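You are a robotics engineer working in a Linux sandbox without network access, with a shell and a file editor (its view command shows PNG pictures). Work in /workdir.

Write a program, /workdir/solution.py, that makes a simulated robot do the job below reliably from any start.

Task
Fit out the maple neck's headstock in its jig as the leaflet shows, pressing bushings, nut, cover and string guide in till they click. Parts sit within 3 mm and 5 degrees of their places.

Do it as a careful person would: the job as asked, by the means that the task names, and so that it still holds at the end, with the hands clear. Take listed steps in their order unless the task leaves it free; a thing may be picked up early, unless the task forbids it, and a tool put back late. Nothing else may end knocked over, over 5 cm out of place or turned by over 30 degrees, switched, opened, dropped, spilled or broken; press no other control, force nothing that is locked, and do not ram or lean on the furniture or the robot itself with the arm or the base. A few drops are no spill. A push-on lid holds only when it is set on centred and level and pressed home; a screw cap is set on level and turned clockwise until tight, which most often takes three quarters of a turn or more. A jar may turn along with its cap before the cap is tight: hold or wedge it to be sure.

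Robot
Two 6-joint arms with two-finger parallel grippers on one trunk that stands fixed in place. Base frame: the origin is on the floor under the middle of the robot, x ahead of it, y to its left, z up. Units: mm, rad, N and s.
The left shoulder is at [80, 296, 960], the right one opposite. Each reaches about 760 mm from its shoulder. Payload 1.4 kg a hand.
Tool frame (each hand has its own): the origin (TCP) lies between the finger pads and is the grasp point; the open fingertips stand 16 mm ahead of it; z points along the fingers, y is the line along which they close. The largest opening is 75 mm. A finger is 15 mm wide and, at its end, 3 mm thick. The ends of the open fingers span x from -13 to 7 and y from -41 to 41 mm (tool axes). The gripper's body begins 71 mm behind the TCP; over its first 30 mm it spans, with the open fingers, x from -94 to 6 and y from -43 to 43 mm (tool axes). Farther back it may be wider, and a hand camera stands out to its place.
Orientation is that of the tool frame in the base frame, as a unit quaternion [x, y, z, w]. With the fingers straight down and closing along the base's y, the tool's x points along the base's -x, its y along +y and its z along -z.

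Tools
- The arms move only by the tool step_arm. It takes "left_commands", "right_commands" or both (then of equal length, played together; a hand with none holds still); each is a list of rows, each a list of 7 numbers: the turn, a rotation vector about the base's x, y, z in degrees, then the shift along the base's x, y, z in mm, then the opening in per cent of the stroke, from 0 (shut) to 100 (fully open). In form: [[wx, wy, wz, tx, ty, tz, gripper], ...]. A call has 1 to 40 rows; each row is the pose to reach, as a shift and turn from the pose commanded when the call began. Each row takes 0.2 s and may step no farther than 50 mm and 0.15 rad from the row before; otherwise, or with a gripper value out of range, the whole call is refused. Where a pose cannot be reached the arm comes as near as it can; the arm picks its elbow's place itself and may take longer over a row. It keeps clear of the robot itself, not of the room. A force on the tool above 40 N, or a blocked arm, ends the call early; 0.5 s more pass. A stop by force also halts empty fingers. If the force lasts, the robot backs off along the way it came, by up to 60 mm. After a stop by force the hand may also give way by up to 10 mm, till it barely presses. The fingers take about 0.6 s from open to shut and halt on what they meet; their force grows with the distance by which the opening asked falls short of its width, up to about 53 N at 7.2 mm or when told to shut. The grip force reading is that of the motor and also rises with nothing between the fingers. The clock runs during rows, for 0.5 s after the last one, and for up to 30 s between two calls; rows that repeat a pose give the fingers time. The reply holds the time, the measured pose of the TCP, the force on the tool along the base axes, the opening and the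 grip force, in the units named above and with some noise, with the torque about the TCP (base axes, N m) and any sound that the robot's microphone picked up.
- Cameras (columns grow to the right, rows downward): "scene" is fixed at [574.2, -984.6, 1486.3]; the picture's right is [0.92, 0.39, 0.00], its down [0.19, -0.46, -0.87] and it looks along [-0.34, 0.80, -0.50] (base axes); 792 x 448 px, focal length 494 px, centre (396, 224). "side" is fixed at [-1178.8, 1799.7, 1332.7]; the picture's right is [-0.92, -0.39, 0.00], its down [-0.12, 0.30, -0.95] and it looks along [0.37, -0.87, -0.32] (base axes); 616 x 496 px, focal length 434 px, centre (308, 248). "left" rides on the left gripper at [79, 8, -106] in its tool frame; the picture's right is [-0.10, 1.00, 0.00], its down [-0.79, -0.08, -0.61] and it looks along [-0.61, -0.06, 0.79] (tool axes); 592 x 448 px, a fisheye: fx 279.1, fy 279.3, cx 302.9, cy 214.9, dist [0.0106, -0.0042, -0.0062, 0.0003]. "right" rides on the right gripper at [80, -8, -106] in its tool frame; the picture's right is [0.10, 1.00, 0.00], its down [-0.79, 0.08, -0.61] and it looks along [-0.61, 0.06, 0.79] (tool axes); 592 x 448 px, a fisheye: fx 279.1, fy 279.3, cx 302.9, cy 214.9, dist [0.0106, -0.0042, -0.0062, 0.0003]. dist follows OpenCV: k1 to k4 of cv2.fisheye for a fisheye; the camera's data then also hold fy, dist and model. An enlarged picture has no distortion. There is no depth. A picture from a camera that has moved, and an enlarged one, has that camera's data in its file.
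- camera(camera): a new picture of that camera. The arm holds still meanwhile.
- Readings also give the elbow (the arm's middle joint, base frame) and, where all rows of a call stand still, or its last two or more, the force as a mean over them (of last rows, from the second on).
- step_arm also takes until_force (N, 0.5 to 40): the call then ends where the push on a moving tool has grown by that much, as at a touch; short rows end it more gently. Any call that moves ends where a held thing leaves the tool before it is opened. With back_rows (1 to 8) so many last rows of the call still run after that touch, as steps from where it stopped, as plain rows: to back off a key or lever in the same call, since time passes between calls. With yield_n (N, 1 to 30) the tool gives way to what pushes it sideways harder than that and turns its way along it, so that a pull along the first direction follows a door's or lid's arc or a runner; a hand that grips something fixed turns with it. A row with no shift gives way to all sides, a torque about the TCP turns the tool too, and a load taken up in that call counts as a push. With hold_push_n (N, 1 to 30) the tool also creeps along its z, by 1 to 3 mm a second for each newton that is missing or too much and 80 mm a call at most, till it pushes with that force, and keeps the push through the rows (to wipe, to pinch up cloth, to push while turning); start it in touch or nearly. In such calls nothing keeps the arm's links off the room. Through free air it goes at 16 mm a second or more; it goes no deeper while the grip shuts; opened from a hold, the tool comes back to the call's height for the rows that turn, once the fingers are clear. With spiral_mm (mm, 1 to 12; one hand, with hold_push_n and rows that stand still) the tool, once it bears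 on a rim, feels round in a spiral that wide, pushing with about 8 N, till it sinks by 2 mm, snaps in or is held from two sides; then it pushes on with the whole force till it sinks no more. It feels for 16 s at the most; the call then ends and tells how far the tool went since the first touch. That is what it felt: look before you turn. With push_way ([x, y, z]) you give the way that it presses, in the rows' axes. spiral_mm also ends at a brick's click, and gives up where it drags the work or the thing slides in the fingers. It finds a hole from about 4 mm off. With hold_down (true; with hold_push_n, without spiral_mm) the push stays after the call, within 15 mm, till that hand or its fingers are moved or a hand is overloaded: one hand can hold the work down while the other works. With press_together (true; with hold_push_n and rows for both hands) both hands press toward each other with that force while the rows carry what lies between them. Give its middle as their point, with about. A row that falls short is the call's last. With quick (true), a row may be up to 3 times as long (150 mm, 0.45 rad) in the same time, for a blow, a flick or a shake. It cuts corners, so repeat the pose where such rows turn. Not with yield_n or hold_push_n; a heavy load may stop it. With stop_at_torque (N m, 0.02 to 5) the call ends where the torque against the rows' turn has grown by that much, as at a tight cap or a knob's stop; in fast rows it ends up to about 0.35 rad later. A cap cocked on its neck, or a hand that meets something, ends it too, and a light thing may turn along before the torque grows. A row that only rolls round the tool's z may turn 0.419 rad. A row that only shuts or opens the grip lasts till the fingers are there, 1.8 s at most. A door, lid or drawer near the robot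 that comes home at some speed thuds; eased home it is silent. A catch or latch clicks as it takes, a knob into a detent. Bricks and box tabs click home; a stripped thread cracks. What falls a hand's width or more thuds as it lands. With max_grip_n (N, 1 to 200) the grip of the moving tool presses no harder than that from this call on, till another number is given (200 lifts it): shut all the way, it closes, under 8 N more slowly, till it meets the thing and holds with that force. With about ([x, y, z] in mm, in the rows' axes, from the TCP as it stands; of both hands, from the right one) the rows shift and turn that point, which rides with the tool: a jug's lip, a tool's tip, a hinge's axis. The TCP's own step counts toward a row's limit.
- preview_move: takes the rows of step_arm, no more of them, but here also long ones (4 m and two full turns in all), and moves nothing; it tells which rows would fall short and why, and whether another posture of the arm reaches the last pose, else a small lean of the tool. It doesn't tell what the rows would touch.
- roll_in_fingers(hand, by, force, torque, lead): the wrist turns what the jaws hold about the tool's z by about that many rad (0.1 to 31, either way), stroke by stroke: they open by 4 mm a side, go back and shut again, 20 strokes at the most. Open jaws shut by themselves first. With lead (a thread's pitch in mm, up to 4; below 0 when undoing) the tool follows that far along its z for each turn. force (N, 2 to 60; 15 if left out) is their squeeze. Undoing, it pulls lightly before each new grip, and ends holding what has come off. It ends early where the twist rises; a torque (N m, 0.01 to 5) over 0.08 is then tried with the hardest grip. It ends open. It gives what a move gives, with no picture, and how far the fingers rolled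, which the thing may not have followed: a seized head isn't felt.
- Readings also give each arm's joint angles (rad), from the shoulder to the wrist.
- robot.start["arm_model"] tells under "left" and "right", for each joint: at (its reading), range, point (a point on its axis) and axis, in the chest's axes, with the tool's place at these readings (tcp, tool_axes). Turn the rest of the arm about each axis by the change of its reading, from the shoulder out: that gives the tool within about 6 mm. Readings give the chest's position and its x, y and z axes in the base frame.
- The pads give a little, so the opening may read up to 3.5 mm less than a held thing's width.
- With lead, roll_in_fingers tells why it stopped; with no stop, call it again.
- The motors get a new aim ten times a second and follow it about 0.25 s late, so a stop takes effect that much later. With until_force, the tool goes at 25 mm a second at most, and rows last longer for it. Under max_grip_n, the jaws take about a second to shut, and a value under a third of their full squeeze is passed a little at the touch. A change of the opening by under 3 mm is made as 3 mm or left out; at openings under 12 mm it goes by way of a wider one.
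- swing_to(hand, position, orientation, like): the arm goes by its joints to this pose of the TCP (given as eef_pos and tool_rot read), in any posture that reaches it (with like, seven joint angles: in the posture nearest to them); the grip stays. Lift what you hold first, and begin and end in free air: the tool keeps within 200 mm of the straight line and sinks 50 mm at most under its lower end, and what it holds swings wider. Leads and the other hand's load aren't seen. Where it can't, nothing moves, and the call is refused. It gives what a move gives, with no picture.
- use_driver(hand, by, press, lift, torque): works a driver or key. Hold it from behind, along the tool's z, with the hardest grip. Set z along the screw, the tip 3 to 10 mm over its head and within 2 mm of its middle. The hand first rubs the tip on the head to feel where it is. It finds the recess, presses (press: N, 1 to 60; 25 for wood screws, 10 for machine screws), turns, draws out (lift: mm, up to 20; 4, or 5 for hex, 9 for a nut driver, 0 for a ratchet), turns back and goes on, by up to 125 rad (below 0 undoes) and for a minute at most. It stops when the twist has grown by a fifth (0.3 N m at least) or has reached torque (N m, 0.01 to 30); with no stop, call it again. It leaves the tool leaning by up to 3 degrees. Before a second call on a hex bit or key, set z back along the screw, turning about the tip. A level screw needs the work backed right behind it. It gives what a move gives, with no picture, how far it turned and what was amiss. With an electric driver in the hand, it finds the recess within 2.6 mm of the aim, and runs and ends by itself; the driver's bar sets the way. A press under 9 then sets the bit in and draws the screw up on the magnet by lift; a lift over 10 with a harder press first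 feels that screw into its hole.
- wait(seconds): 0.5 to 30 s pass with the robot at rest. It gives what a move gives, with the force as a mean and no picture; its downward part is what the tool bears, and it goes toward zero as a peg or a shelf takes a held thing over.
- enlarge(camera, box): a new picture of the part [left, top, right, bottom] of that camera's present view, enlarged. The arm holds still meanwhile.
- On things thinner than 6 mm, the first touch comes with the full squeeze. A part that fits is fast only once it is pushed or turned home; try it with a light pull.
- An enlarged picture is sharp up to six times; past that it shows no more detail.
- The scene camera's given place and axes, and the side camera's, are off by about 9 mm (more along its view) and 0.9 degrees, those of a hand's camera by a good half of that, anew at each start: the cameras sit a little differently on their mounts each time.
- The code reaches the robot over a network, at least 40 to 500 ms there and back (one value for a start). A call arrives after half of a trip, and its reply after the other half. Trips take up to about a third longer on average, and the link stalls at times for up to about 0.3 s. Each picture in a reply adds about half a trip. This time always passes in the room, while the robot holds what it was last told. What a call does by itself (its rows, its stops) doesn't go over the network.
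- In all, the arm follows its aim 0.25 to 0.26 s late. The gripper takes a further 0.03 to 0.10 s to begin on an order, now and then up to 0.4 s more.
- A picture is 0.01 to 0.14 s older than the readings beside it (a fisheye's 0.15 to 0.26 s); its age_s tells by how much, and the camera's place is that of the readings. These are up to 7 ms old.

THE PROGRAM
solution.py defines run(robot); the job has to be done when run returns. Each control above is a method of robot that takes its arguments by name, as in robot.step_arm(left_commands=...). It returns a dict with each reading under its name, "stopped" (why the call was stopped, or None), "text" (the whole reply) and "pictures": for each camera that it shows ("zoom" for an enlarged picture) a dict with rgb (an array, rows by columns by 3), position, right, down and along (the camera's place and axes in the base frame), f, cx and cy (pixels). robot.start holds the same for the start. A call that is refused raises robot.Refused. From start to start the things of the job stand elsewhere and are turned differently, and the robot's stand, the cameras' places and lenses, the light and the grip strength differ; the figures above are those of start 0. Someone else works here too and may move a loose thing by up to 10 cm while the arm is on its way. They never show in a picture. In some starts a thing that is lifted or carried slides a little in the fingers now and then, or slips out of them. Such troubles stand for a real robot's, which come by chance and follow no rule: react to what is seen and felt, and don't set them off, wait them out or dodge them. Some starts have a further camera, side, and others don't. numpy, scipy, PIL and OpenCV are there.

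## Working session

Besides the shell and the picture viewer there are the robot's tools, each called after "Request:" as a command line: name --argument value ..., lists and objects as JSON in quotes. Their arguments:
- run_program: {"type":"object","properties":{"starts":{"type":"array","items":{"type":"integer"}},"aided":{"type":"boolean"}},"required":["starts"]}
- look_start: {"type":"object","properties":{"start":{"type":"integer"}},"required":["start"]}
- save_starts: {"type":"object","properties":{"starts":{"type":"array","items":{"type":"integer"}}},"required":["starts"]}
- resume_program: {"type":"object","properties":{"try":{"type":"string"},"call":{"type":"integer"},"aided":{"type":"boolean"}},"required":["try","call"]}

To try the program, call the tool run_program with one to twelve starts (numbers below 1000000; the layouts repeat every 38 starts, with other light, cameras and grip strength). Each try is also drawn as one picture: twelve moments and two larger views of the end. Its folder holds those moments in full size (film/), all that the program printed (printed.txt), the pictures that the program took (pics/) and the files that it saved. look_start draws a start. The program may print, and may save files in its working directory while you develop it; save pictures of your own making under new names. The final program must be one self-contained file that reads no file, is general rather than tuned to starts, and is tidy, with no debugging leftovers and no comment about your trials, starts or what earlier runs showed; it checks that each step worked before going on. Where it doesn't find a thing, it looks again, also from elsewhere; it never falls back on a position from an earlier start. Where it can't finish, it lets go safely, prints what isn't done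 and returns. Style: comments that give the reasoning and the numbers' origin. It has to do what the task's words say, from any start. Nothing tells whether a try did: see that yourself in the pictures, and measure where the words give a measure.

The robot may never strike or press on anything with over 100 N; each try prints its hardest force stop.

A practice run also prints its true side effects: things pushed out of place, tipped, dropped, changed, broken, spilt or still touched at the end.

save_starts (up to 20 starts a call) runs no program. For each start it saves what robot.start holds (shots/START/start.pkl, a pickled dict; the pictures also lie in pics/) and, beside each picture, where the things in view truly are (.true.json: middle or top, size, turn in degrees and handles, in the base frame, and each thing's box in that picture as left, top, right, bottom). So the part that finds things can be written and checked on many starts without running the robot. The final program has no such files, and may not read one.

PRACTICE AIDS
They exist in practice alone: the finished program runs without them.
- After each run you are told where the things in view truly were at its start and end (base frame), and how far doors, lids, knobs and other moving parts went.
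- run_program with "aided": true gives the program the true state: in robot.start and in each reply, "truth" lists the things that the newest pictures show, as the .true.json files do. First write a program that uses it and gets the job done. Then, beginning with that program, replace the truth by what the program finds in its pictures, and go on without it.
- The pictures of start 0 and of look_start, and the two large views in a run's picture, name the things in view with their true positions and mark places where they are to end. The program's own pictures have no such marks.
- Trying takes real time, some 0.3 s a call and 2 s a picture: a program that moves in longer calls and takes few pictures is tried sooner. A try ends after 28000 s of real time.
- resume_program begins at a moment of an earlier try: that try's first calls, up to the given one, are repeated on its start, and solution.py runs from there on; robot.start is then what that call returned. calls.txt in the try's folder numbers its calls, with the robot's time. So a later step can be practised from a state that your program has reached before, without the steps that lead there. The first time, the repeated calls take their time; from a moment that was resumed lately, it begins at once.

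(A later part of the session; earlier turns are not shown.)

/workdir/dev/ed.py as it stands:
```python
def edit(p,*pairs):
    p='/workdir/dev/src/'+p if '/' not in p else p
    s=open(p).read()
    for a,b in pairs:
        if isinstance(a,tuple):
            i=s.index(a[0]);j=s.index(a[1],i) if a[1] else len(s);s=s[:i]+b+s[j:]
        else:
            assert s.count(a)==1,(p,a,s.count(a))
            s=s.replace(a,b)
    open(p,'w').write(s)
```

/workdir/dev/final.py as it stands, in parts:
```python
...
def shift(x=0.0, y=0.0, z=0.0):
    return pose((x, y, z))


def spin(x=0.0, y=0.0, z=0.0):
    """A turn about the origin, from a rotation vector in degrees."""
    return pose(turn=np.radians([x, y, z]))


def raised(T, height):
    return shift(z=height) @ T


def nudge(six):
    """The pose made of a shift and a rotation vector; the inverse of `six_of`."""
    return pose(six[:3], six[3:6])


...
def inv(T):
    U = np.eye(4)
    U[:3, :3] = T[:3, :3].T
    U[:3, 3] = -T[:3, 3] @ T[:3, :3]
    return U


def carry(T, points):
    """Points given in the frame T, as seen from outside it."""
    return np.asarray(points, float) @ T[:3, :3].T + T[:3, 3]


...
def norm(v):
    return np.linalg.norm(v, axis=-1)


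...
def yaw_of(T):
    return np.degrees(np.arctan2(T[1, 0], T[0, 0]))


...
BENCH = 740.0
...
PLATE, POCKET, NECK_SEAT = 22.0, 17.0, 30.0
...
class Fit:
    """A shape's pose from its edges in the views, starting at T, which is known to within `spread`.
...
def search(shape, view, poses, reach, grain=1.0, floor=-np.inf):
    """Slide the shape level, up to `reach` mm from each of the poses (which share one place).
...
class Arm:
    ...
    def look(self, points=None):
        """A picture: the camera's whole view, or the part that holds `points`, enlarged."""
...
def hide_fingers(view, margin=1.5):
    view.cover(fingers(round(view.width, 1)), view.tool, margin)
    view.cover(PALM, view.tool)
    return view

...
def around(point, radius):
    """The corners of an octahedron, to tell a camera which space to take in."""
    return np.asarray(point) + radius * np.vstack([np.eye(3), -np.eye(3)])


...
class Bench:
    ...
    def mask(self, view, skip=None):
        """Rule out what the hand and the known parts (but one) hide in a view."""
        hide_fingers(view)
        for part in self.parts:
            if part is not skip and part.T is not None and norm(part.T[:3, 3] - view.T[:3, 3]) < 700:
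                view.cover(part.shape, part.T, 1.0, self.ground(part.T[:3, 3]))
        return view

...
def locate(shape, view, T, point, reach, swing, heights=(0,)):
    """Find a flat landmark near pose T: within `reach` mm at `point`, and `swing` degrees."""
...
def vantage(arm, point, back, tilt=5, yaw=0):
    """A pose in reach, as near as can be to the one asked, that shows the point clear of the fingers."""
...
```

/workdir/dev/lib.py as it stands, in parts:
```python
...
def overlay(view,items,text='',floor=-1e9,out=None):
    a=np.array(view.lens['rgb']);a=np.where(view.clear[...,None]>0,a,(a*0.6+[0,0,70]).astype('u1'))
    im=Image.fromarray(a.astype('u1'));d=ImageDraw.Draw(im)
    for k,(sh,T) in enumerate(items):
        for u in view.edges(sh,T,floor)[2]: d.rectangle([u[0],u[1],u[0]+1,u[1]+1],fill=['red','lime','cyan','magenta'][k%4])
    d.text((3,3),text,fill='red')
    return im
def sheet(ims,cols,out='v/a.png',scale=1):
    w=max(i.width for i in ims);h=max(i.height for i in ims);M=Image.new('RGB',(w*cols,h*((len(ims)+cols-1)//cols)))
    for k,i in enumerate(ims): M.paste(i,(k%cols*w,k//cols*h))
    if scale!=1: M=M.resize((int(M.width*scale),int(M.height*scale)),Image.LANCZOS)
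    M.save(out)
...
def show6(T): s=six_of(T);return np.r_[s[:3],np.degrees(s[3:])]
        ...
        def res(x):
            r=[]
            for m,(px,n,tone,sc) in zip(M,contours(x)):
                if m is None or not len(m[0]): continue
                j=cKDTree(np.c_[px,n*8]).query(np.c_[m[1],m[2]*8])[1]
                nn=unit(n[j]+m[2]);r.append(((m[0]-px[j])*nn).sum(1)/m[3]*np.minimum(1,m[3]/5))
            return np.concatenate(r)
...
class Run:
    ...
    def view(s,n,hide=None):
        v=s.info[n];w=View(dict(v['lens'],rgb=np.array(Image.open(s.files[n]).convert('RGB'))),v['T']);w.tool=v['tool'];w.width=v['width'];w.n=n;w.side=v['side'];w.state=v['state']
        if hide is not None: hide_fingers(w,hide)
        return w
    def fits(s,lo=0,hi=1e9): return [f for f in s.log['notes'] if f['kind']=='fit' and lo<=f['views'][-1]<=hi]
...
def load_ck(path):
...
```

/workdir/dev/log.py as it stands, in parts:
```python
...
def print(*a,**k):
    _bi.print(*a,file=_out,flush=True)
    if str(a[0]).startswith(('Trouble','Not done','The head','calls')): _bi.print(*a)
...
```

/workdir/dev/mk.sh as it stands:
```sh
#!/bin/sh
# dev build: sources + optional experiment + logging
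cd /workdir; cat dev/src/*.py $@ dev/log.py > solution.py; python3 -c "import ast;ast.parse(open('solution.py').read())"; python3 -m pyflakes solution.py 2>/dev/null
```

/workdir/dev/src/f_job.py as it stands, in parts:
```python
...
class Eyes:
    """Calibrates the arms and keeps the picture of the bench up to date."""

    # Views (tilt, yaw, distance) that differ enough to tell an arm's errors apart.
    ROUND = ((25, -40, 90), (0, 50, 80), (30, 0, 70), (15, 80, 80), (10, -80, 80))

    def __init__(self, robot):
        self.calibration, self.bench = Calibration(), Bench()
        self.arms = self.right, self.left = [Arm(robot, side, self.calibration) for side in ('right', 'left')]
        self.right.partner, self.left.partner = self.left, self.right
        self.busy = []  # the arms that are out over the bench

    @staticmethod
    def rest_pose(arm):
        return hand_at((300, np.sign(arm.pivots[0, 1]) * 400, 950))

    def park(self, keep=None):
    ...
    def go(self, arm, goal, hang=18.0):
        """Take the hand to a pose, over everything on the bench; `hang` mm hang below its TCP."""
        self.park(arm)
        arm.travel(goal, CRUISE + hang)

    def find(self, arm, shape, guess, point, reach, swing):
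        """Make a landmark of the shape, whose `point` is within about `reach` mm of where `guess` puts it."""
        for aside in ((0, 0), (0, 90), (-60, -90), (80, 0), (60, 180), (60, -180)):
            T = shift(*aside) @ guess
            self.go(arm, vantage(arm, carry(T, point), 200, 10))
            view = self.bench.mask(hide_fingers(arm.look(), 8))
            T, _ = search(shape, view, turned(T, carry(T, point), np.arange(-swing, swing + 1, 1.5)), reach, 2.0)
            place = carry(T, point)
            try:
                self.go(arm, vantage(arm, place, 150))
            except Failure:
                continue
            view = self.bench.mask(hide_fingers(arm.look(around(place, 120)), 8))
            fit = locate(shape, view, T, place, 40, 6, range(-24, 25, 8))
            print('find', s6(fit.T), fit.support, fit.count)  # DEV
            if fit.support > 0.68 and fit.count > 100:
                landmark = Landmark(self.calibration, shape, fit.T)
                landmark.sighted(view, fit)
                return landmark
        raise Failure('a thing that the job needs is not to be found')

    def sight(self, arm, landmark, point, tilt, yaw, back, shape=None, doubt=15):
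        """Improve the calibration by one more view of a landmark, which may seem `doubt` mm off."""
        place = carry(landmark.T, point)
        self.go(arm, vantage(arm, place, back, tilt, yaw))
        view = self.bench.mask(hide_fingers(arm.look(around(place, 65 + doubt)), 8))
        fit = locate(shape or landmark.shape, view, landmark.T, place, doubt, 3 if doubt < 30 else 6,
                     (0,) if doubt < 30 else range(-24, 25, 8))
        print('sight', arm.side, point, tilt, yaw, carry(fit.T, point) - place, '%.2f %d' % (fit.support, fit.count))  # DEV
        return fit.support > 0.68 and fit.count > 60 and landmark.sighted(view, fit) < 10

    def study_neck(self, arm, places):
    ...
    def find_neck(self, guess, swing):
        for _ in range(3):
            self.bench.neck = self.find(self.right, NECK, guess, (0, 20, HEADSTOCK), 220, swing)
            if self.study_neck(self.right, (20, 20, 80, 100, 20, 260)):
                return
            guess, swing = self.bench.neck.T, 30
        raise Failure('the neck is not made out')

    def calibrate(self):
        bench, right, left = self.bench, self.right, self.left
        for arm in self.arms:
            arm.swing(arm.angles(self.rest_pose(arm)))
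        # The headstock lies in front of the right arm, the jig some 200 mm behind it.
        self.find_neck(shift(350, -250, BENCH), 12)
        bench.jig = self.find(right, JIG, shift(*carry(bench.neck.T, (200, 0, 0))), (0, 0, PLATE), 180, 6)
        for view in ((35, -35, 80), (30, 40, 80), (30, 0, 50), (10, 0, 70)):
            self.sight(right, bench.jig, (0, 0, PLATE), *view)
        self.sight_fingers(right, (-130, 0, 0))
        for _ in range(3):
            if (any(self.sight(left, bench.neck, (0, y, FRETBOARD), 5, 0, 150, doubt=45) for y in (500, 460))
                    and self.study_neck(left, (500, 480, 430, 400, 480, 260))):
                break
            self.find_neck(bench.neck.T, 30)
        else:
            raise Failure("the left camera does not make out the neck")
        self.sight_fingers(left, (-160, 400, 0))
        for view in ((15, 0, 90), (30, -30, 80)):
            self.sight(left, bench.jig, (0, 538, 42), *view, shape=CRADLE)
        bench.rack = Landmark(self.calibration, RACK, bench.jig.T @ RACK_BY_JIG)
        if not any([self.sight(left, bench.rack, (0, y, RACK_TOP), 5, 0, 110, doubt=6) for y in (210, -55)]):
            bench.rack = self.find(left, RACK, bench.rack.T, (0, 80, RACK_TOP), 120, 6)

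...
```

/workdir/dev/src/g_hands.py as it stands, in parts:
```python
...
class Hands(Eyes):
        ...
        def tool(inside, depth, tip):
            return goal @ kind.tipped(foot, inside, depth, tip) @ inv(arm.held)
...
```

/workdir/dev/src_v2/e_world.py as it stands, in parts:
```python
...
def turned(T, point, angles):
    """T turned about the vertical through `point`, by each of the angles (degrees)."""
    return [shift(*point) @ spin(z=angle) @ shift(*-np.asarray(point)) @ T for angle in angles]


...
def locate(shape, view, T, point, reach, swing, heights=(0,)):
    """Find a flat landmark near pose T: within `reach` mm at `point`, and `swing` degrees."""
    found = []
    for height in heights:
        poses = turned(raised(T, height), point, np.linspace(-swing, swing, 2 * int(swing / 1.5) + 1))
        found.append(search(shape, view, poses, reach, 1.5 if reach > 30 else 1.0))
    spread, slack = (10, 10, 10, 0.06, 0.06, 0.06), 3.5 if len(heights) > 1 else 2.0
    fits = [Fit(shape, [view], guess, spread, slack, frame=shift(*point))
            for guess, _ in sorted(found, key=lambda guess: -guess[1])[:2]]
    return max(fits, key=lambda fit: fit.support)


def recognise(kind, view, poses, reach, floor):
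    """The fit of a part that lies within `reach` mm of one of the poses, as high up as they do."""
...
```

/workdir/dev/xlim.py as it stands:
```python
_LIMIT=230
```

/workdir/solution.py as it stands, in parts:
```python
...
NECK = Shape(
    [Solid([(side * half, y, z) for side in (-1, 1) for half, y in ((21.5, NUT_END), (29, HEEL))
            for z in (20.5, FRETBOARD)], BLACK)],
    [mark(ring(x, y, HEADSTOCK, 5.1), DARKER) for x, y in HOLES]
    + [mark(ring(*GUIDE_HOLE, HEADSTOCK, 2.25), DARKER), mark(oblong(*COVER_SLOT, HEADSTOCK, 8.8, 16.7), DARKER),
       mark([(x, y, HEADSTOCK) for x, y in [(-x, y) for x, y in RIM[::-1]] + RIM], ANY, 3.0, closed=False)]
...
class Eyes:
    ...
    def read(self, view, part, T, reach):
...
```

View /workdir/v/a.png

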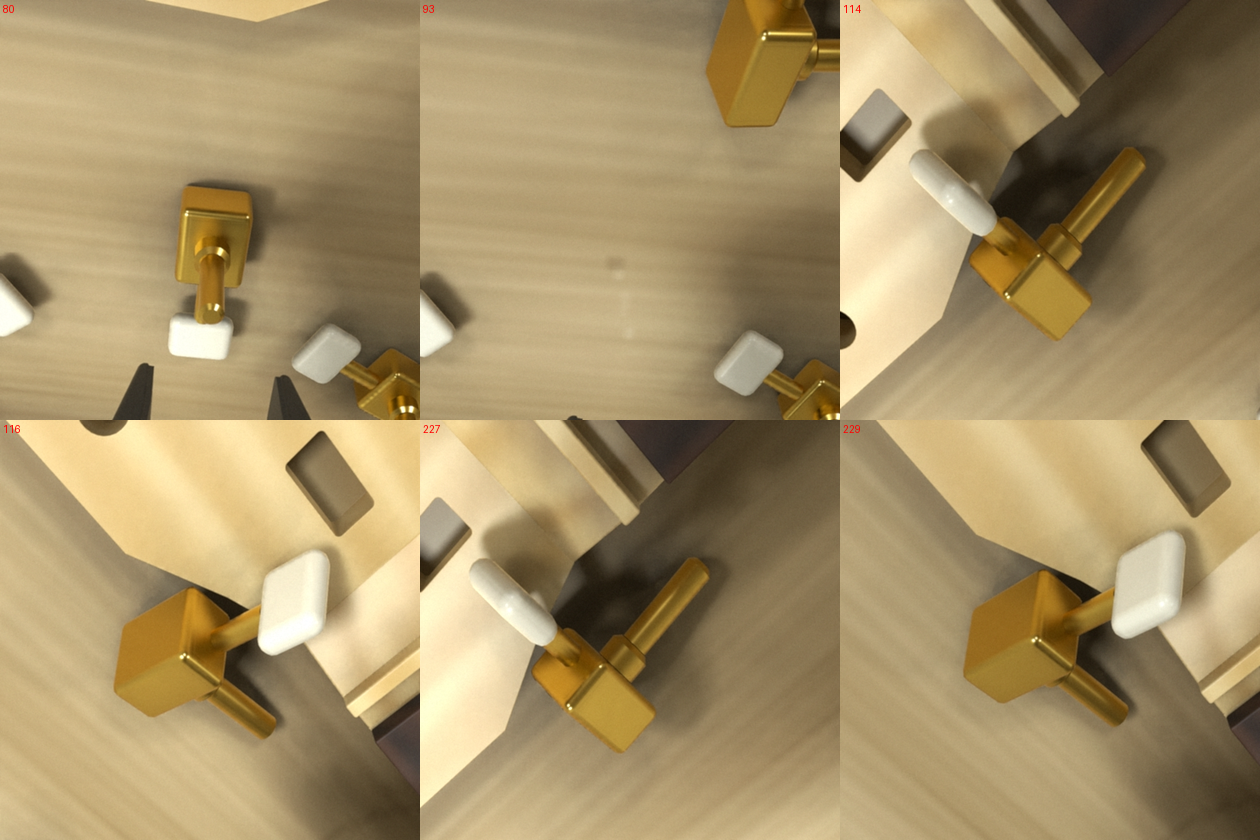

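```bash
cd /workdir; echo "_LIMIT=235" > dev/xlim.py; sh dev/mk.sh dev/xlim.py; cat dev/lib.py
```

```text
import sys,glob,pickle,os,json,time
from PIL import Image,ImageDraw
for _f in sorted(glob.glob('/workdir/dev/src/*.py')): exec(compile(open(_f).read(),_f,'exec'))
np.set_printoptions(precision=2,suppress=True,linewidth=170)
def overlay(view,items,text='',floor=-1e9,out=None):
    a=np.array(view.lens['rgb']);a=np.where(view.clear[...,None]>0,a,(a*0.6+[0,0,70]).astype('u1'))
    im=Image.fromarray(a.astype('u1'));d=ImageDraw.Draw(im)
    for k,(sh,T) in enumerate(items):
        for u in view.edges(sh,T,floor)[2]: d.rectangle([u[0],u[1],u[0]+1,u[1]+1],fill=['red','lime','cyan','magenta'][k%4])
    d.text((3,3),text,fill='red')
    return im
def sheet(ims,cols,out='v/a.png',scale=1):
    w=max(i.width for i in ims);h=max(i.height for i in ims);M=Image.new('RGB',(w*cols,h*((len(ims)+cols-1)//cols)))
    for k,i in enumerate(ims): M.paste(i,(k%cols*w,k//cols*h))
    if scale!=1: M=M.resize((int(M.width*scale),int(M.height*scale)),Image.LANCZOS)
    M.save(out)
def sfm_views():
    st,V,X=pickle.load(open('/workdir/dev/sfm3.pkl','rb'));Q,t,s=pickle.load(open('/workdir/dev/align.pkl','rb'))
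    for v in V:
        T=np.eye(4);T[:3,3]=s*Q@v['P']+t;T[:3,:3]=Q@v['Rt'];v['T']=T
    return st,V
def camT(c):
    T=np.eye(4);T[:3,:3]=Rotation.from_matrix(np.array([c['right'],c['down'],c['along']]).T).as_matrix();T[:3,3]=c['position'];return T
def show6(T): s=six_of(T);return np.r_[s[:3],np.degrees(s[3:])]
from scipy.optimize import least_squares
from scipy.spatial import cKDTree
def measure(build,p0,views,fixed=(),reaches=(1.5,1,.6,.4,.3),floor=-1e9,quiet=False,sig=None):
    """build(p) -> list of (shape,T) or per-view list via callable; refines parameters"""
    names=[k for k in p0 if k not in fixed];x=np.array([p0[k] for k in names],float);x00=x.copy()
    P=lambda x:type('P',(),{**p0,**dict(zip(names,x))})
    def contours(x):
        items=build(P(x));out=[]
        for i,v in enumerate(views):
            it=items(i) if callable(items) else items
            e=[(v.edges(sh,T,floor),T) for sh,T in it]
            out.append((np.vstack([a[2] for a,T in e]),np.vstack([a[3] for a,T in e]),np.vstack([a[1] for a,T in e]),np.concatenate([v.lens['f']/carry(inv(v.T)@T,a[0])[:,2] for a,T in e])))
        return out
    for rg in reaches:
        M=[]
        for v,(px,n,tone,sc) in zip(views,contours(x)):
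            if len(px)<3: M.append(None);continue
            d,s=find_edges(v,px,n,tone,np.maximum(rg*sc,2));ok=s>0.06
            M.append((px[ok]+d[ok,None]*n[ok],px[ok],n[ok],sc[ok]))
        def res(x):
            r=[]
            for m,(px,n,tone,sc) in zip(M,contours(x)):
                if m is None or not len(m[0]): continue
                j=cKDTree(np.c_[px,n*8]).query(np.c_[m[1],m[2]*8])[1]
                nn=unit(n[j]+m[2]);r.append(((m[0]-px[j])*nn).sum(1)/m[3]*np.minimum(1,m[3]/5))
            return np.concatenate(r)
        r0=res(x);J=np.array([np.clip((res(x+0.05*e)-res(x-0.05*e))/0.1,-30,30) for e in np.eye(len(x))]).T;dx=np.zeros(len(x))
        for _ in range(10):
            w=1/(1+((r0+J@dx)/(rg/3))**2)**2;H=J.T@(J*w[:,None])+0.05*np.eye(len(x));dx=-np.linalg.solve(H,J.T@(r0*w)+0.05*(x-x00))
        x=x+dx
    sd=np.sqrt(np.diag(np.linalg.inv(H)))*0.15
    if not quiet: print(len(r0),'pts med %.3f'%np.median(np.abs(r0+J@dx)),' '.join('%s=%.2f%s'%(k,v,'(%.1f)'%s if s>0.1 else '') for k,v,s in zip(names,x,sd)))
    return P(x)
def crop(view,items,P,mm,out=440,floor=-1e9,text=''):
    u=view.project(np.array(P,float));h=mm*view.lens['f']/norm(view.T[:3,3]-P)
    im=Image.fromarray(view.lens['rgb']).transform((out,out),Image.EXTENT,(u[0]-h+.5,u[1]-h+.5,u[0]+h+.5,u[1]+h+.5),Image.BICUBIC);d=ImageDraw.Draw(im)
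    for k,(sh,T) in enumerate(items):
        for q in (view.edges(sh,T,floor)[2]-u+h)*out/2/h: d.rectangle([q[0]-.5,q[1]-.5,q[0]+.5,q[1]+.5],fill=['red','lime','cyan','magenta'][k%4])
    d.text((2,2),text,fill='red');return im
class Run:
    def __init__(s,n):
        s.dir=n if os.path.isdir(str(n)) else sorted(glob.glob('/workdir/runs/%03d_*'%int(n)))[0]
        s.log=pickle.load(open(s.dir+'/log.pkl','rb'))
        fs=[f for f in sorted(glob.glob(s.dir+'/pics/*.png'),key=lambda f:int(os.path.basename(f).split('_')[0])) if not os.path.basename(f).startswith('000_')]
        s.info={v['n']:v for v in s.log['views']};s.files={}
        k=max(0,len(fs)-len(s.log['views']))
        for v in s.log['views']:
            if k<len(fs): s.files[v['n']]=fs[k];k+=1
    def view(s,n,hide=None):
        v=s.info[n];w=View(dict(v['lens'],rgb=np.array(Image.open(s.files[n]).convert('RGB'))),v['T']);w.tool=v['tool'];w.width=v['width'];w.n=n;w.side=v['side'];w.state=v['state']
        if hide is not None: hide_fingers(w,hide)
        return w
    def fits(s,lo=0,hi=1e9): return [f for f in s.log['notes'] if f['kind']=='fit' and lo<=f['views'][-1]<=hi]
    def show(s,lo,hi,cols=4,scale=.75,hide=1.5,out='v/a.png'):
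        ims=[]
        for n in s.info:
            if lo<=n<=hi:
                fs=[f for f in s.fits(n,n) if f['shape']!='?']
                best={}
                for f in fs: best[f['shape'],tuple((f['T'][:2,3]/15).round())]=f
                ims.append(overlay(s.view(n,hide),[(globals()[f['shape']],f['T']) for f in best.values()],'%d '%n+' '.join('%s %.2f/%d'%(f['shape'],f['support'],f['count']) for f in best.values())))
        sheet(ims,cols,out,scale)
def load_ck(path):
    G=globals()
    class U(pickle.Unpickler):
        def persistent_load(s,n): return None if n=='robot' else G[n]
        def find_class(s,m,n):
            if m in('<run_path>','solution','__main__'):
                o=G[n.split('.')[0]]
                for a in n.split('.')[1:]: o=getattr(o,a)
                return o
            return super().find_class(m,n)
    return U(open(path,'rb')).load()
```

Request:
run_program --starts '[32,34]' --aided true

```text
start 32: the program crashed; ended at 618 s after 235 calls; force stops 0; side effects: none; picture: runs/064_start32/film.png
truly, at the start (base frame, mm): fretted maple neck middle [336.0, -22.0, 753.0], turned -89.0 degrees; gold machine head middle [426.0, -122.0, 760.0], turned 21.0 degrees; gold machine head middle [267.0, -156.0, 760.0], turned 7.0 degrees; gold machine head middle [418.0, -224.0, 760.0], turned -91.0 degrees; gold machine head middle [414.0, -277.0, 760.0], turned -32.0 degrees; gold machine head middle [484.0, -416.0, 760.0], turned 4.0 degrees; gold machine head middle [444.0, -347.0, 760.0], turned -91.0 degrees; gold bushing middle [421.0, 308.0, 757.0], turned -83.0 degrees; gold bushing middle [433.0, 261.0, 757.0], turned -93.0 degrees; gold bushing middle [432.0, 224.0, 757.0], turned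 -91.0 degrees; gold bushing middle [434.0, 183.0, 757.0], turned -100.0 degrees; gold bushing middle [425.0, 152.0, 757.0], turned -90.0 degrees; gold bushing middle [434.0, 114.0, 757.0], turned -93.0 degrees; truss rod cover middle [425.0, 65.0, 753.0], turned -90.0 degrees; silver string guide middle [425.0, 23.0, 753.0], turned -90.0 degrees; white string nut middle [425.0, -13.0, 757.0], turned -90.0 degrees
truly, at the end (base frame, mm): fretted maple neck middle [336.0, -22.0, 753.0], turned -89.0 degrees; gold machine head middle [426.0, -122.0, 760.0], turned 21.0 degrees; gold machine head middle [267.0, -156.0, 760.0], turned 7.0 degrees; gold machine head middle [418.0, -224.0, 760.0], turned -91.0 degrees; gold machine head middle [414.0, -277.0, 760.0], turned -32.0 degrees; gold machine head middle [484.0, -416.0, 760.0], turned 4.0 degrees; gold machine head middle [444.0, -347.0, 760.0], turned -91.0 degrees; gold bushing middle [421.0, 308.0, 757.0], turned -83.0 degrees; gold bushing middle [433.0, 261.0, 757.0], turned -93.0 degrees; gold bushing middle [432.0, 224.0, 757.0], turned -91.0 degrees; gold bushing middle [434.0, 183.0, 757.0], turned -100.0 degrees; gold bushing middle [425.0, 152.0, 757.0], turned -90.0 degrees; gold bushing middle [434.0, 114.0, 757.0], turned -93.0 degrees; truss rod cover middle [425.0, 65.0, 753.0], turned -90.0 degrees; silver string guide middle [425.0, 23.0, 753.0], turned -90.0 degrees; white string nut middle [425.0, -13.0, 757.0], turned -90.0 degrees
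Trouble with finding the things: the left camera does not make out the neck.
Trouble with finding the things: the left camera does not make out the neck.
calls 236 pics 107 real 300 s cpu 56 s
dev call limit

start 34: the program crashed; ended at 500 s after 235 calls; force stops 0; side effects: hs neck is still touched; picture: runs/064_start34/film.png
truly, at the start (base frame, mm): fretted maple neck middle [311.0, -88.0, 753.0], turned -92.0 degrees; gold machine head middle [432.0, -358.0, 760.0], turned 38.0 degrees; gold machine head middle [434.0, -235.0, 760.0], turned 153.0 degrees; gold machine head middle [408.0, -288.0, 760.0], turned -89.0 degrees; gold machine head middle [401.0, -135.0, 760.0], turned 178.0 degrees; gold machine head middle [430.0, -485.0, 760.0], turned 15.0 degrees; gold machine head middle [424.0, -408.0, 760.0], turned 94.0 degrees; gold bushing middle [416.0, 264.0, 757.0], turned -92.0 degrees; gold bushing middle [412.0, 219.0, 757.0], turned -85.0 degrees; gold bushing middle [436.0, 171.0, 757.0], turned -94.0 degrees; gold bushing middle [425.0, 139.0, 757.0], turned -90.0 degrees; gold bushing middle [417.0, 100.0, 757.0], turned -92.0 degrees; gold bushing middle [438.0, 61.0, 757.0], turned -87.0 degrees; truss rod cover middle [425.0, 15.0, 753.0], turned -90.0 degrees; silver string guide middle [425.0, -27.0, 753.0], turned -90.0 degrees; white string nut middle [425.0, -63.0, 757.0], turned -90.0 degrees
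truly, at the end (base frame, mm): fretted maple neck middle [524.0, -98.0, 784.0], turned -90.0 degrees; gold machine head middle [491.0, -391.0, 777.0], turned 90.0 degrees; gold machine head middle [491.0, -353.0, 777.0], turned 90.0 degrees; gold machine head middle [559.0, -315.0, 777.0], turned -90.0 degrees; gold machine head middle [559.0, -353.0, 777.0], turned -90.0 degrees; gold machine head middle [559.0, -391.0, 777.0], turned -90.0 degrees; gold machine head middle [491.0, -315.0, 777.0], turned 90.0 degrees; gold bushing middle [416.0, 264.0, 757.0], turned -92.0 degrees; gold bushing middle [412.0, 219.0, 757.0], turned -85.0 degrees; gold bushing middle [436.0, 171.0, 757.0], turned -94.0 degrees; gold bushing middle [425.0, 139.0, 757.0], turned -90.0 degrees; gold bushing middle [417.0, 100.0, 757.0], turned -92.0 degrees; gold bushing middle [438.0, 61.0, 757.0], turned -87.0 degrees; truss rod cover middle [425.0, 15.0, 753.0], turned -90.0 degrees; silver string guide middle [425.0, -27.0, 753.0], turned -90.0 degrees; white string nut middle [425.0, -63.0, 757.0], turned -90.0 degrees
calls 236 pics 80 real 273 s cpu 28 s
dev call limit
```

```bash
cd /workdir; cp dev/final_v2.py solution.py; head -30 runs/064_start32/dev.txt | cut -c1-150; grep -n -i -B3 -A12 "mishap" runs/064_start34/dev.txt | head -40 | cut -c1-170; cat > dev/t.py <<'E'
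exec(open('/workdir/dev/q.py').read())
r=Run('/workdir/runs/064_start32');ims=[]
for n in (35,37):
    v=r.view(n,8)
    for f in r.fits(n,n):
        print(n,show6(f['T0']),show6(f['T']),f['support'],f['count'])
        ims.append(overlay(v,[(NECK,f['T0']),(NECK,f['T'])]))
sheet(ims,2)
E
python3 dev/t.py
```

```text
find [ 346.05 -263.55  739.61    1.99   -2.26    2.8 ] 0.9973474801061007 377
sight right (0, 20, 14.0) 25 -40 [-1.44 -1.8   2.03] 1.00 331
sight right (0, 20, 14.0) 0 50 [-1.07 -3.09  0.91] 1.00 314
sight right (0, 80, 14.0) 30 0 [-0.31 -0.16  0.64] 1.00 260
sight right (0, 100, 14.0) 15 80 [1.22 0.87 0.21] 0.98 199
sight right (0, 20, 14.0) 10 -80 [-0.16 -0.54  0.31] 1.00 342
sight right (0, 260, 26.0) 25 -40 [-0.54  0.19  0.8 ] 0.98 142
find [ 512.7  -305.9   739.21   -0.14   -0.09   -0.24] 0.9867924528301887 530
sight right (0, 0, 22.0) 35 -35 [-0.22 -0.12 -0.22] 0.96 526
sight right (0, 0, 22.0) 30 40 [0.14 0.18 0.01] 0.95 528
sight right (0, 0, 22.0) 30 0 [-0.13 -0.13 -0.26] 0.96 530
sight right (0, 0, 22.0) 10 0 [ 0.6   0.01 -0.08] 0.97 530
fingers [-0.16  0.54 -0.3   0.03  0.09  0.77] 0.7403508771929824
sight left (0, 500, 26.0) 5 0 [ -1.12 -23.67  25.13] 0.18 213
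sight left (0, 460, 26.0) 5 0 [ -3.33 -15.19  19.04] 0.17 258
find [ 326.45 -278.33  740.42    0.06   -0.16    0.28] 1.0 378
sight right (0, 20, 14.0) 25 -40 [-0.27  0.04 -0.15] 1.00 332
sight right (0, 20, 14.0) 0 50 [-0.04 -0.5  -0.08] 1.00 320
sight right (0, 80, 14.0) 30 0 [ 0.11 -0.61  0.24] 1.00 261
sight right (0, 100, 14.0) 15 80 [ 0.72  0.23 -0.03] 0.98 199
sight right (0, 20, 14.0) 10 -80 [0.07 0.32 0.36] 1.00 342
sight right (0, 260, 26.0) 25 -40 [-0.61  0.2   0.44] 0.98 142
sight left (0, 500, 26.0) 5 0 [7.33 5.96 1.62] 0.17 254
sight left (0, 460, 26.0) 5 0 [ -2.19 -15.9   19.43] 0.16 258
find [ 326.18 -277.9   740.23   -0.05   -0.      0.47] 0.9973544973544973 378
sight right (0, 20, 14.0) 25 -40 [ 0.09 -0.45  0.08] 1.00 330
sight right (0, 20, 14.0) 0 50 [-0.4  -0.29 -0.01] 1.00 319
sight right (0, 80, 14.0) 30 0 [-0.08 -0.02  0.03] 1.00 262
sight right (0, 100, 14.0) 15 80 [ 0.64  0.29 -0.01] 0.97 199
sight right (0, 20, 14.0) 10 -80 [-0.17  0.06  0.19] 1.00 341
35 [ 279.89 -271.5   740.28    0.01    0.02   -5.66] [ 272.48 -269.43  758.89   -1.78    2.4    -6.37] 0.14566929133858267 254
35 [ 272.39 -301.5   764.28    0.01    0.02   -5.66] [ 259.38 -298.16  765.33    0.08    0.87   -7.16] 0.1784037558685446 213
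37 [ 285.58 -276.2   740.28    0.01    0.02   -5.66] [ 289.62 -274.99  743.44   -0.33   -0.47   -5.24] 0.14760147601476015 271
37 [ 276.58 -292.7   756.28    0.01    0.02   -5.66] [ 266.37 -291.16  777.85   -2.26    0.76   -6.67] 0.17054263565891473 258
```

View /workdir/v/a.png

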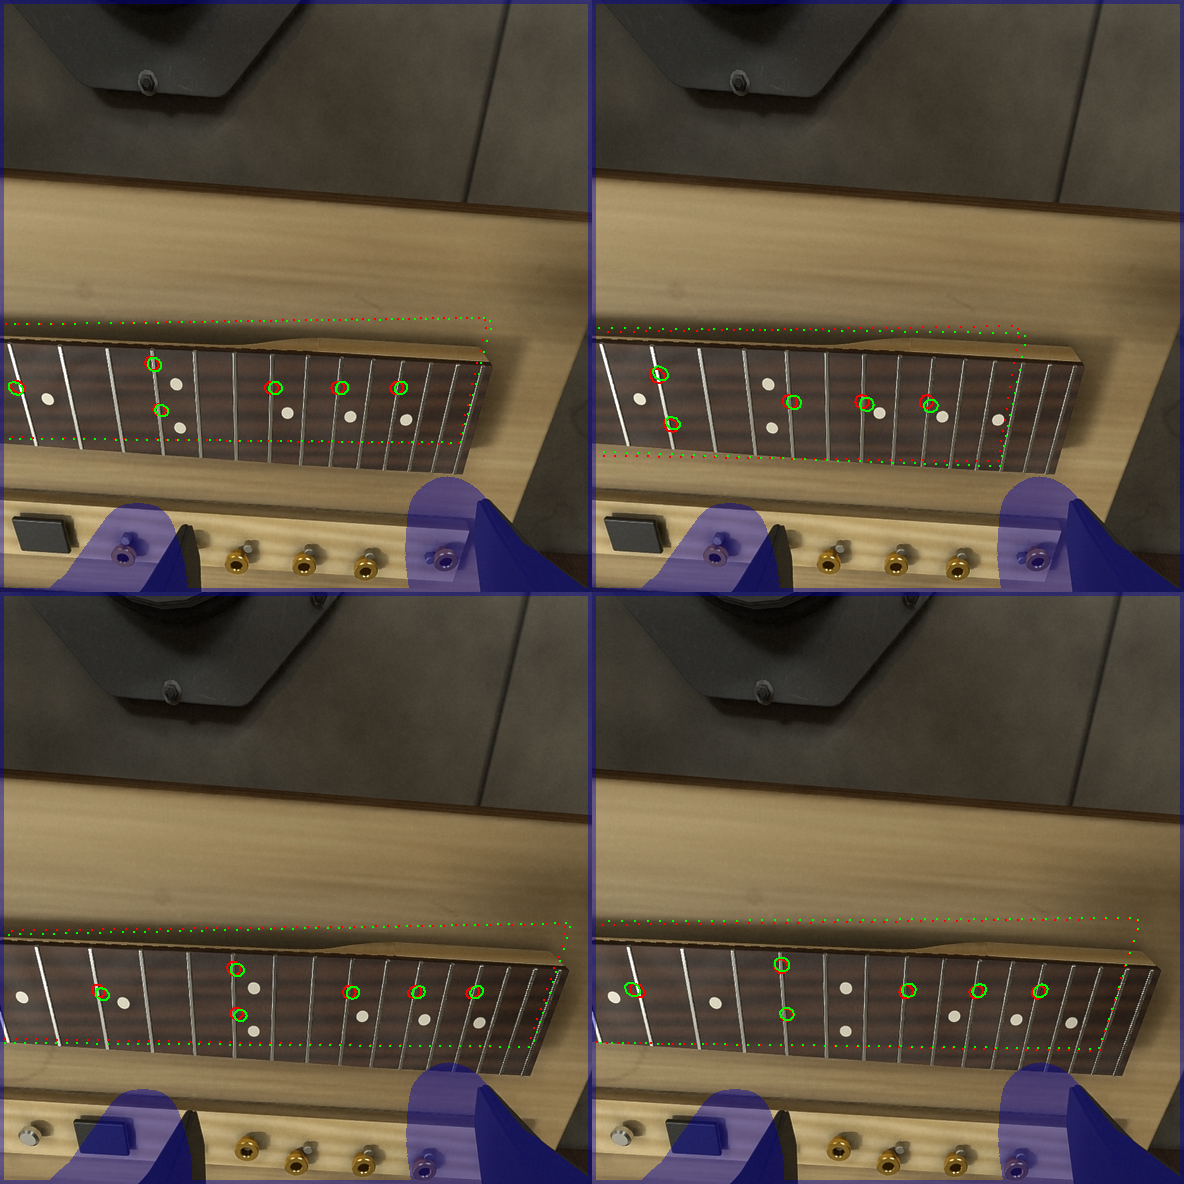

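```bash
cd /workdir; df -h /workdir | tail -1; du -sh runs shots; ls shots | wc -l; cat > dev/t.py <<'E'
exec(open('/workdir/dev/q.py').read())
rows=[]
for d in sorted(glob.glob('/workdir/runs/05[6-9]_*')+glob.glob('/workdir/runs/06[12]_*')):
    try: job=load_ck(d+'/ck_1.pkl')
    except Exception as e: continue
    s=int(d.split('start')[1]);rows.append((s%38,s,job.calibration.value['left'].copy(),job.calibration.value['right'].copy()))
rows.sort(key=lambda r:r[:2])
for r in rows[:12]: print(r[0],r[1],np.degrees(r[2][:6]).round(1),r[2][24:27].round(1),np.degrees(r[2][27:]).round(1))
A=np.array([r[k] for r in rows for k in (2,3)]);print(len(A))
print('sd',np.degrees(A[:,:6].std(0)),A[:,18:21].std(0),np.degrees(A[:,21:24].std(0)),A[:,24:27].std(0),np.degrees(A[:,27:].std(0)))
print('max',np.degrees(abs(A[:,:6]).max(0)),abs(A[:,18:21]).max(0),np.degrees(abs(A[:,21:24]).max(0)),abs(A[:,24:27]).max(0),np.degrees(abs(A[:,27:]).max(0)))
E
python3 dev/t.py; ls shots/0 shots/0/pics; head -c 900 shots/0/pics/000_left.true.json
```

```text
/dev/vda        252G   19G   63G  24% /
17G	runs
105M	shots
20
0 190 [-0.9 -0.3  0.5  4.7  0.5  2.1] [ 2.3 -0.9  0.7] [-0.8  0.6  0.1]
0 190 [-1.  -0.3  0.4  4.7  0.5  2.1] [ 2.4 -0.9  0.8] [-0.8  0.5  0.1]
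0 228 [-0.8 -0.2  0.4  4.7  0.5  2.1] [-6.3 -0.6 -5.7] [ 0.2 -0.1  0.3]
1 191 [-0.3 -0.7  0.3  2.8 -0.4 -0.1] [ 2.4 -1.9 -9.4] [-0.2 -0.2  0.1]
1 229 [-0.3 -0.6  0.5  2.5 -0.3 -0.2] [ 1.6 -4.6 -5.7] [ 0.3 -0.   0.6]
2 192 [-1.3  0.2 -0.3  3.4  0.9 -1.6] [-4.4  3.   3.7] [-0.  -0.4 -0.3]
2 230 [-1.4  0.1  0.   2.9  0.9 -1.6] [-1.9 -3.6 -0.5] [-0.2  0.   0.5]
3 193 [-0.5 -0.1  0.5  2.9 -0.4  1.3] [3.3 3.  5.9] [-0.1 -0.1 -0.5]
3 231 [-0.4 -0.   0.7  2.6 -0.4  1.5] [ 2.6  2.2 -0.6] [0.4 0.3 0.2]
4 232 [ 1.4 -0.2  0.4 -2.8 -0.6 -0.4] [ 0.1  1.5 -2.6] [-0.1 -0.4 -0.1]
5 233 [-0.4 -0.5  0.5  1.2  2.  -3. ] [-1.5  1.4  2.2] [ 0.  -0.1 -0.4]
6 234 [-0.4  0.5  0.1  0.8 -1.6 -0.4] [3.9 6.2 2.4] [-0.5  0.1  0.2]
100
sd [1.37 0.44 0.32 2.81 1.34 2.23] [1.11 2.02 2.09] [0.18 0.37 0.04] [3.42 3.21 6.31] [0.32 0.33 0.3 ]
max [3.08 1.31 0.89 6.5  3.52 6.93] [2.6  3.76 5.55] [0.45 1.62 0.09] [ 8.47  9.59 20.59] [0.82 0.92 0.91]
shots/0:
pics
start.pkl

shots/0/pics:
000_left.json
000_left.png
000_left.true.json
000_right.json
000_right.png
000_right.true.json
000_scene.json
000_scene.png
000_scene.true.json
000_side.json
000_side.png
000_side.true.json
{"time_s": 0.0, "things": [{"name": "fretted maple neck", "centre": [406.0, 137.0, 753.0], "size": [646.0, 72.0, 27.0], "yaw": -90.0, "tilt": 0, "foot_top_z": [740.0, 767.0], "box": [64, 117, 457, 189]}, {"name": "gold machine head", "centre": [500.0, 94.0, 760.0], "size": [18.0, 48.0, 40.0], "yaw": -75.0, "tilt": 0, "foot_top_z": [740.0, 780.0], "box": [202, 186, 216, 207]}, {"name": "gold machine head", "centre": [508.0, 4.0, 760.0], "size": [18.0, 48.0, 40.0], "yaw": -113.0, "tilt": 0, "foot_top_z": [740.0, 780.0], "box": [159, 194, 174, 221]}, {"name": "gold machine head", "centre": [575.0, -28.0, 760.0], "size": [18.0, 48.0, 40.0], "yaw":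 179.0, "tilt": 0, "foot_top_z": [740.0, 780.0], "box": [154, 233, 178, 252]}, {"name": "gold machine head", "centre": [534.0, -140.0, 760.0], "size": [18.0, 48.0, 40.0], "yaw": -105.0, "tilt": 0, "foot_top_z": [740.0, 780.0], "box": [103, 213, 119,
```

Request:
save_starts --starts '[32,70,108,146,400,401,402,403,404,405,406,407,408,409,410,411,412,413,414,415]'

```text
shots/32: start.pkl, pics/000_scene.true.json, pics/000_right.true.json, pics/000_left.true.json, pics/000_side.true.json
shots/70: start.pkl, pics/000_scene.true.json, pics/000_right.true.json, pics/000_left.true.json, pics/000_side.true.json
shots/108: start.pkl, pics/000_scene.true.json, pics/000_right.true.json, pics/000_left.true.json, pics/000_side.true.json
shots/146: start.pkl, pics/000_scene.true.json, pics/000_right.true.json, pics/000_left.true.json, pics/000_side.true.json
shots/400: start.pkl, pics/000_scene.true.json, pics/000_right.true.json, pics/000_left.true.json, pics/000_side.true.json
shots/401: start.pkl, pics/000_scene.true.json, pics/000_right.true.json, pics/000_left.true.json, pics/000_side.true.json
shots/402: start.pkl, pics/000_scene.true.json, pics/000_right.true.json, pics/000_left.true.json, pics/000_side.true.json
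shots/403: start.pkl, pics/000_scene.true.json, pics/000_right.true.json, pics/000_left.true.json, pics/000_side.true.json
shots/404: start.pkl, pics/000_scene.true.json, pics/000_right.true.json, pics/000_left.true.json, pics/000_side.true.json
shots/405: start.pkl, pics/000_scene.true.json, pics/000_right.true.json, pics/000_left.true.json, pics/000_side.true.json
shots/406: start.pkl, pics/000_scene.true.json, pics/000_right.true.json, pics/000_left.true.json, pics/000_side.true.json
shots/407: start.pkl, pics/000_scene.true.json, pics/000_right.true.json, pics/000_left.true.json, pics/000_side.true.json
shots/408: start.pkl, pics/000_scene.true.json, pics/000_right.true.json, pics/000_left.true.json, pics/000_side.true.json
shots/409: start.pkl, pics/000_scene.true.json, pics/000_right.true.json, pics/000_left.true.json, pics/000_side.true.json
shots/410: start.pkl, pics/000_scene.true.json, pics/000_right.true.json, pics/000_left.true.json, pics/000_side.true.json
shots/411: start.pkl, pics/000_scene.true.json, pics/000_right.true.json, pics/000_left.true.json, pics/000_side.true.json
shots/412: start.pkl, pics/000_scene.true.json, pics/000_right.true.json, pics/000_left.true.json, pics/000_side.true.json
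shots/413: start.pkl, pics/000_scene.true.json, pics/000_right.true.json, pics/000_left.true.json, pics/000_side.true.json
shots/414: start.pkl, pics/000_scene.true.json, pics/000_right.true.json, pics/000_left.true.json, pics/000_side.true.json
shots/415: start.pkl, pics/000_scene.true.json, pics/000_right.true.json, pics/000_left.true.json, pics/000_side.true.json
```

```bash
cd /workdir; cat > dev/t.py <<'E'
exec(open('/workdir/dev/q.py').read())
r=Run('/workdir/runs/064_start32')
T=shift(326.45,-278.33,740)@spin(z=0.35)
for n in (35,37):
    v=r.view(n,8);place=carry(T,(0,500 if n==35 else 460,26))
    t=time.time();f=locate(NECK,v,T,place,60,18,range(-24,25,8));print(n,show6(f.T),carry(f.T,(0,500 if n==35 else 460,26))-place,f.support,f.count,time.time()-t)
E
python3 dev/t.py
cat > dev/t_wide.py <<'E'
exec(open('/workdir/dev/q.py').read())
rng=np.random.default_rng(1);res=[]
reach,swing,H=int(sys.argv[1]),int(sys.argv[2]),int(sys.argv[3]);k=float(sys.argv[4])
for d in sorted(glob.glob('/workdir/runs/06[12]_*')):
    r=Run(d);n=min(v['n'] for v in r.log['views'] if v['side']=='left')
    true=max(r.fits(n,n),key=lambda f:f['support'])['T']
    for _ in range(2):
        v=r.view(n,8)
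        err=rng.normal(size=6)*k*np.r_[8,8,6,np.radians([1.5,2.8,2.8])]
        tcp=v.tool[:3,3]
        E=shift(*tcp)@nudge(err)@shift(*-tcp)
        v.T=E@v.T;seen=E@true
        # the program's expectation: the level neck, as the unperturbed view showed it
        pt=(0,500,26);place=carry(true,pt);T=shift(*place)@spin(z=yaw_of(true))@shift(*-np.array(pt));
        c=v.T[:3,3]
        # level the unperturbed view first
        v.T=E@T@inv(true)@r.info[n]['T'];seen=E@T
        t=time.time();f=locate(NECK,v,T,place,reach,swing,range(-H,H+1,8))
        ok=f.support>0.68 and f.count>60;good=norm(carry(f.T,pt)-carry(seen,pt))<4
        res.append((ok,good))
        if not(ok and good): print(d[-8:],(carry(seen,pt)-place).round(),np.degrees(err[3:]).round(1),'%.2f'%f.support,good,'%.1fs'%(time.time()-t))
print(np.mean(res,0),len(res))
E
python3 dev/t_wide.py 60 18 24 2
```

```text
35 [ 277.16 -261.95  716.22    2.     -3.27   -8.11] [22.22 10.29 -4.41] 0.8812260536398467 261 1.674398422241211
37 [ 281.34 -266.57  723.02    1.33   -3.17   -8.18] [21.3   6.48 -4.61] 0.9090909090909091 297 1.785679817199707
start231 [ -5.  22. -13.] [ 8.6  4.9 -6.4] 0.43 False 1.5s
start238 [ -1.  26. -28.] [ 9.3 -3.9 -4.1] 0.43 False 1.4s
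[0.96 0.96] 48
```

```bash
cd /workdir; python3 - <<'E'
exec(open('/workdir/dev/ed.py').read())
edit('e_world.py',
("""            for guess, _ in sorted(found, key=lambda guess: -guess[1])[:2]]
    return max(fits, key=lambda fit: fit.support)
""","""            for guess, _ in sorted(found, key=lambda guess: -guess[1])[:2]]
    if max(fit.support for fit in fits) < 0.8:  # under a far tilted camera, a fit settles only at the second go
        fits += [Fit(shape, [view], fit.T, spread, 2 * slack, frame=shift(*point)) for fit in fits]
    return max(fits, key=lambda fit: fit.support)
"""))
E
python3 dev/t_wide.py 70 18 32 2;python3 dev/t_wide.py 70 18 32 3 &
cat > dev/t_wide2.py <<'E'
exec(open('/workdir/dev/q.py').read())
rng=np.random.default_rng(1);res=[]
swing,k=int(sys.argv[1]),float(sys.argv[2])
for d in sorted(glob.glob('/workdir/runs/06[12]_*')):
    r=Run(d);n,m=[v['n'] for v in r.log['views']][:2]
    true=max(r.fits(m,m),key=lambda f:f['support'])['T'];pt=np.array((0,20,14.))
    place=carry(true,pt);T=shift(*place[:2],754)@spin(z=yaw_of(true))@shift(*-pt)
    for _ in range(2):
        err=rng.normal(size=6)*k*np.r_[8,8,6,np.radians([1.5,2.8,2.8])]
        def view(n):
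            v=r.view(n,8);v.T=T@inv(true)@v.T;tcp=carry(T@inv(true),v.tool[:3,3]);E=shift(*tcp)@nudge(err)@shift(*-tcp);v.T=E@v.T;return v,E@T
        v,seen=view(n);G=shift(350,-250,BENCH);t=time.time()
        G,sc=search(NECK,v,turned(G,carry(G,pt),np.arange(-swing,swing+1,1.5)),220,2.0)
        first=carry(G,pt)-carry(seen,pt)
        v,seen=view(m);f=locate(NECK,v,G,carry(G,pt),50,12,range(-32,33,8))
        ok=f.support>0.68 and f.count>100;good=norm(carry(f.T,pt)-carry(seen,pt))<4
        res.append((ok,good))
        if not(ok and good): print('R',d[-8:],first.round(),(carry(seen,pt)-carry(T,pt)).round(),np.degrees(err[3:]).round(1),'%.2f'%f.support,good,'%.1fs'%(time.time()-t))
print('R',np.mean(res,0),len(res))
E
python3 dev/t_wide2.py 21 2; wait
```

```text
[1. 1.] 48
start232 [ -2. -84.   1.] [-7.3  9.3  1.4] 0.27 False 3.4s
start238 [ -1.  38. -40.] [14.  -5.9 -6.1] 0.41 False 1.9s
[0.96 0.96] 48
R _start66 [-266.  240.  -28.] [ 32. -18.  12.] [-0.1 -7.  -1.8] 0.00 False 1.2s
R _start67 [ -5. 188.  28.] [-15.  14. -21.] [ 0.8  6.9 -1.7] 0.20 False 1.6s
R _start98 [-13. 139.  39.] [-12. -21. -33.] [ 1.9 14.3 -5.6] 0.15 False 2.2s
R start229 [-20. 184.  33.] [-33.   2. -26.] [-0.   5.  -1.3] 0.17 False 1.7s
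R start239 [-85.  11.  26.] [  0.   3. -24.] [ 1.9  4.8 -2.5] 0.09 False 2.8s
R [0.9 0.9] 48
```

```bash
cd /workdir; python3 - <<'E'
exec(open('/workdir/dev/ed.py').read())
edit('f_job.py',
("""            T, _ = search(shape, view, turned(T, carry(T, point), np.arange(-swing, swing + 1, 1.5)), reach, 2.0)
""","""            poses = np.array(turned(T, carry(T, point), np.arange(-swing, swing + 1, 1.5)))
            T, _ = max((search(shape, view, raised(poses, height), reach, 2.0) for height in self.HEIGHTS[::2]),
                       key=lambda found: found[1])
"""),
("fit = locate(shape, view, T, place, 40, 6, range(-24, 25, 8))","fit = locate(shape, view, T, place, 50, 12, self.HEIGHTS)"),
("""    ROUND = ((25, -40, 90), (0, 50, 80), (30, 0, 70), (15, 80, 80), (10, -80, 80))
""","""    ROUND = ((25, -40, 90), (0, 50, 80), (30, 0, 70), (15, 80, 80), (10, -80, 80))
    # An arm reads mostly up to 6 degrees off. Till it is calibrated, searches allow for three times
    # as much: so many mm and degrees on the level, and these heights.
    REACH, SWING, HEIGHTS = 70, 18, range(-32, 33, 8)
"""),
(("    def sight(self, arm, landmark","        print('sight'"),
"""    def sight(self, arm, landmark, point, tilt, yaw, back, shape=None, doubt=15):
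        \"\"\"Improve the calibration by one more view of a landmark, which should seem at most `doubt` mm off.\"\"\"
        place, shape = carry(landmark.T, point), shape or landmark.shape
        self.go(arm, vantage(arm, place, back, tilt, yaw))
        view = self.bench.mask(hide_fingers(arm.look(around(place, 65 + doubt)), 8))
        fit = locate(shape, view, landmark.T, place, doubt, 3)
        if fit.support < 0.8 and shape is NECK:
            wide = locate(shape, view, landmark.T, place, self.REACH, self.SWING, self.HEIGHTS)
            fit = max(fit, wide, key=lambda other: other.support)
"""),
("self.find_neck(shift(350, -250, BENCH), 12)","self.find_neck(shift(350, -250, BENCH), 3 + self.SWING)"),
("(0, 0, PLATE), 180, 6)","(0, 0, PLATE), 180, 12)"))
E
sed -n '/def sight(/,/def study/p' dev/src/f_job.py
sed -i 's/G,sc=search(NECK,v,turned(G,carry(G,pt),np.arange(-swing,swing+1,1.5)),220,2.0)/P=np.array(turned(G,carry(G,pt),np.arange(-swing,swing+1,1.5)));G,sc=max((search(NECK,v,raised(P,h),220,2.0) for h in range(-32,33,16)),key=lambda f:f[1])/' dev/t_wide2.py; python3 dev/t_wide2.py 21 2 & python3 dev/t_wide2.py 21 1; wait
```

```text
    def sight(self, arm, landmark, point, tilt, yaw, back, shape=None, doubt=15):
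        """Improve the calibration by one more view of a landmark, which should seem at most `doubt` mm off."""
        place, shape = carry(landmark.T, point), shape or landmark.shape
        self.go(arm, vantage(arm, place, back, tilt, yaw))
        view = self.bench.mask(hide_fingers(arm.look(around(place, 65 + doubt)), 8))
        fit = locate(shape, view, landmark.T, place, doubt, 3)
        if fit.support < 0.8 and shape is NECK:
            wide = locate(shape, view, landmark.T, place, self.REACH, self.SWING, self.HEIGHTS)
            fit = max(fit, wide, key=lambda other: other.support)
        print('sight', arm.side, point, tilt, yaw, carry(fit.T, point) - place, '%.2f %d' % (fit.support, fit.count))  # DEV
        return fit.support > 0.68 and fit.count > 60 and landmark.sighted(view, fit) < 10

    def study_neck(self, arm, places):
R [1. 1.] 48
R [1. 1.] 48
```

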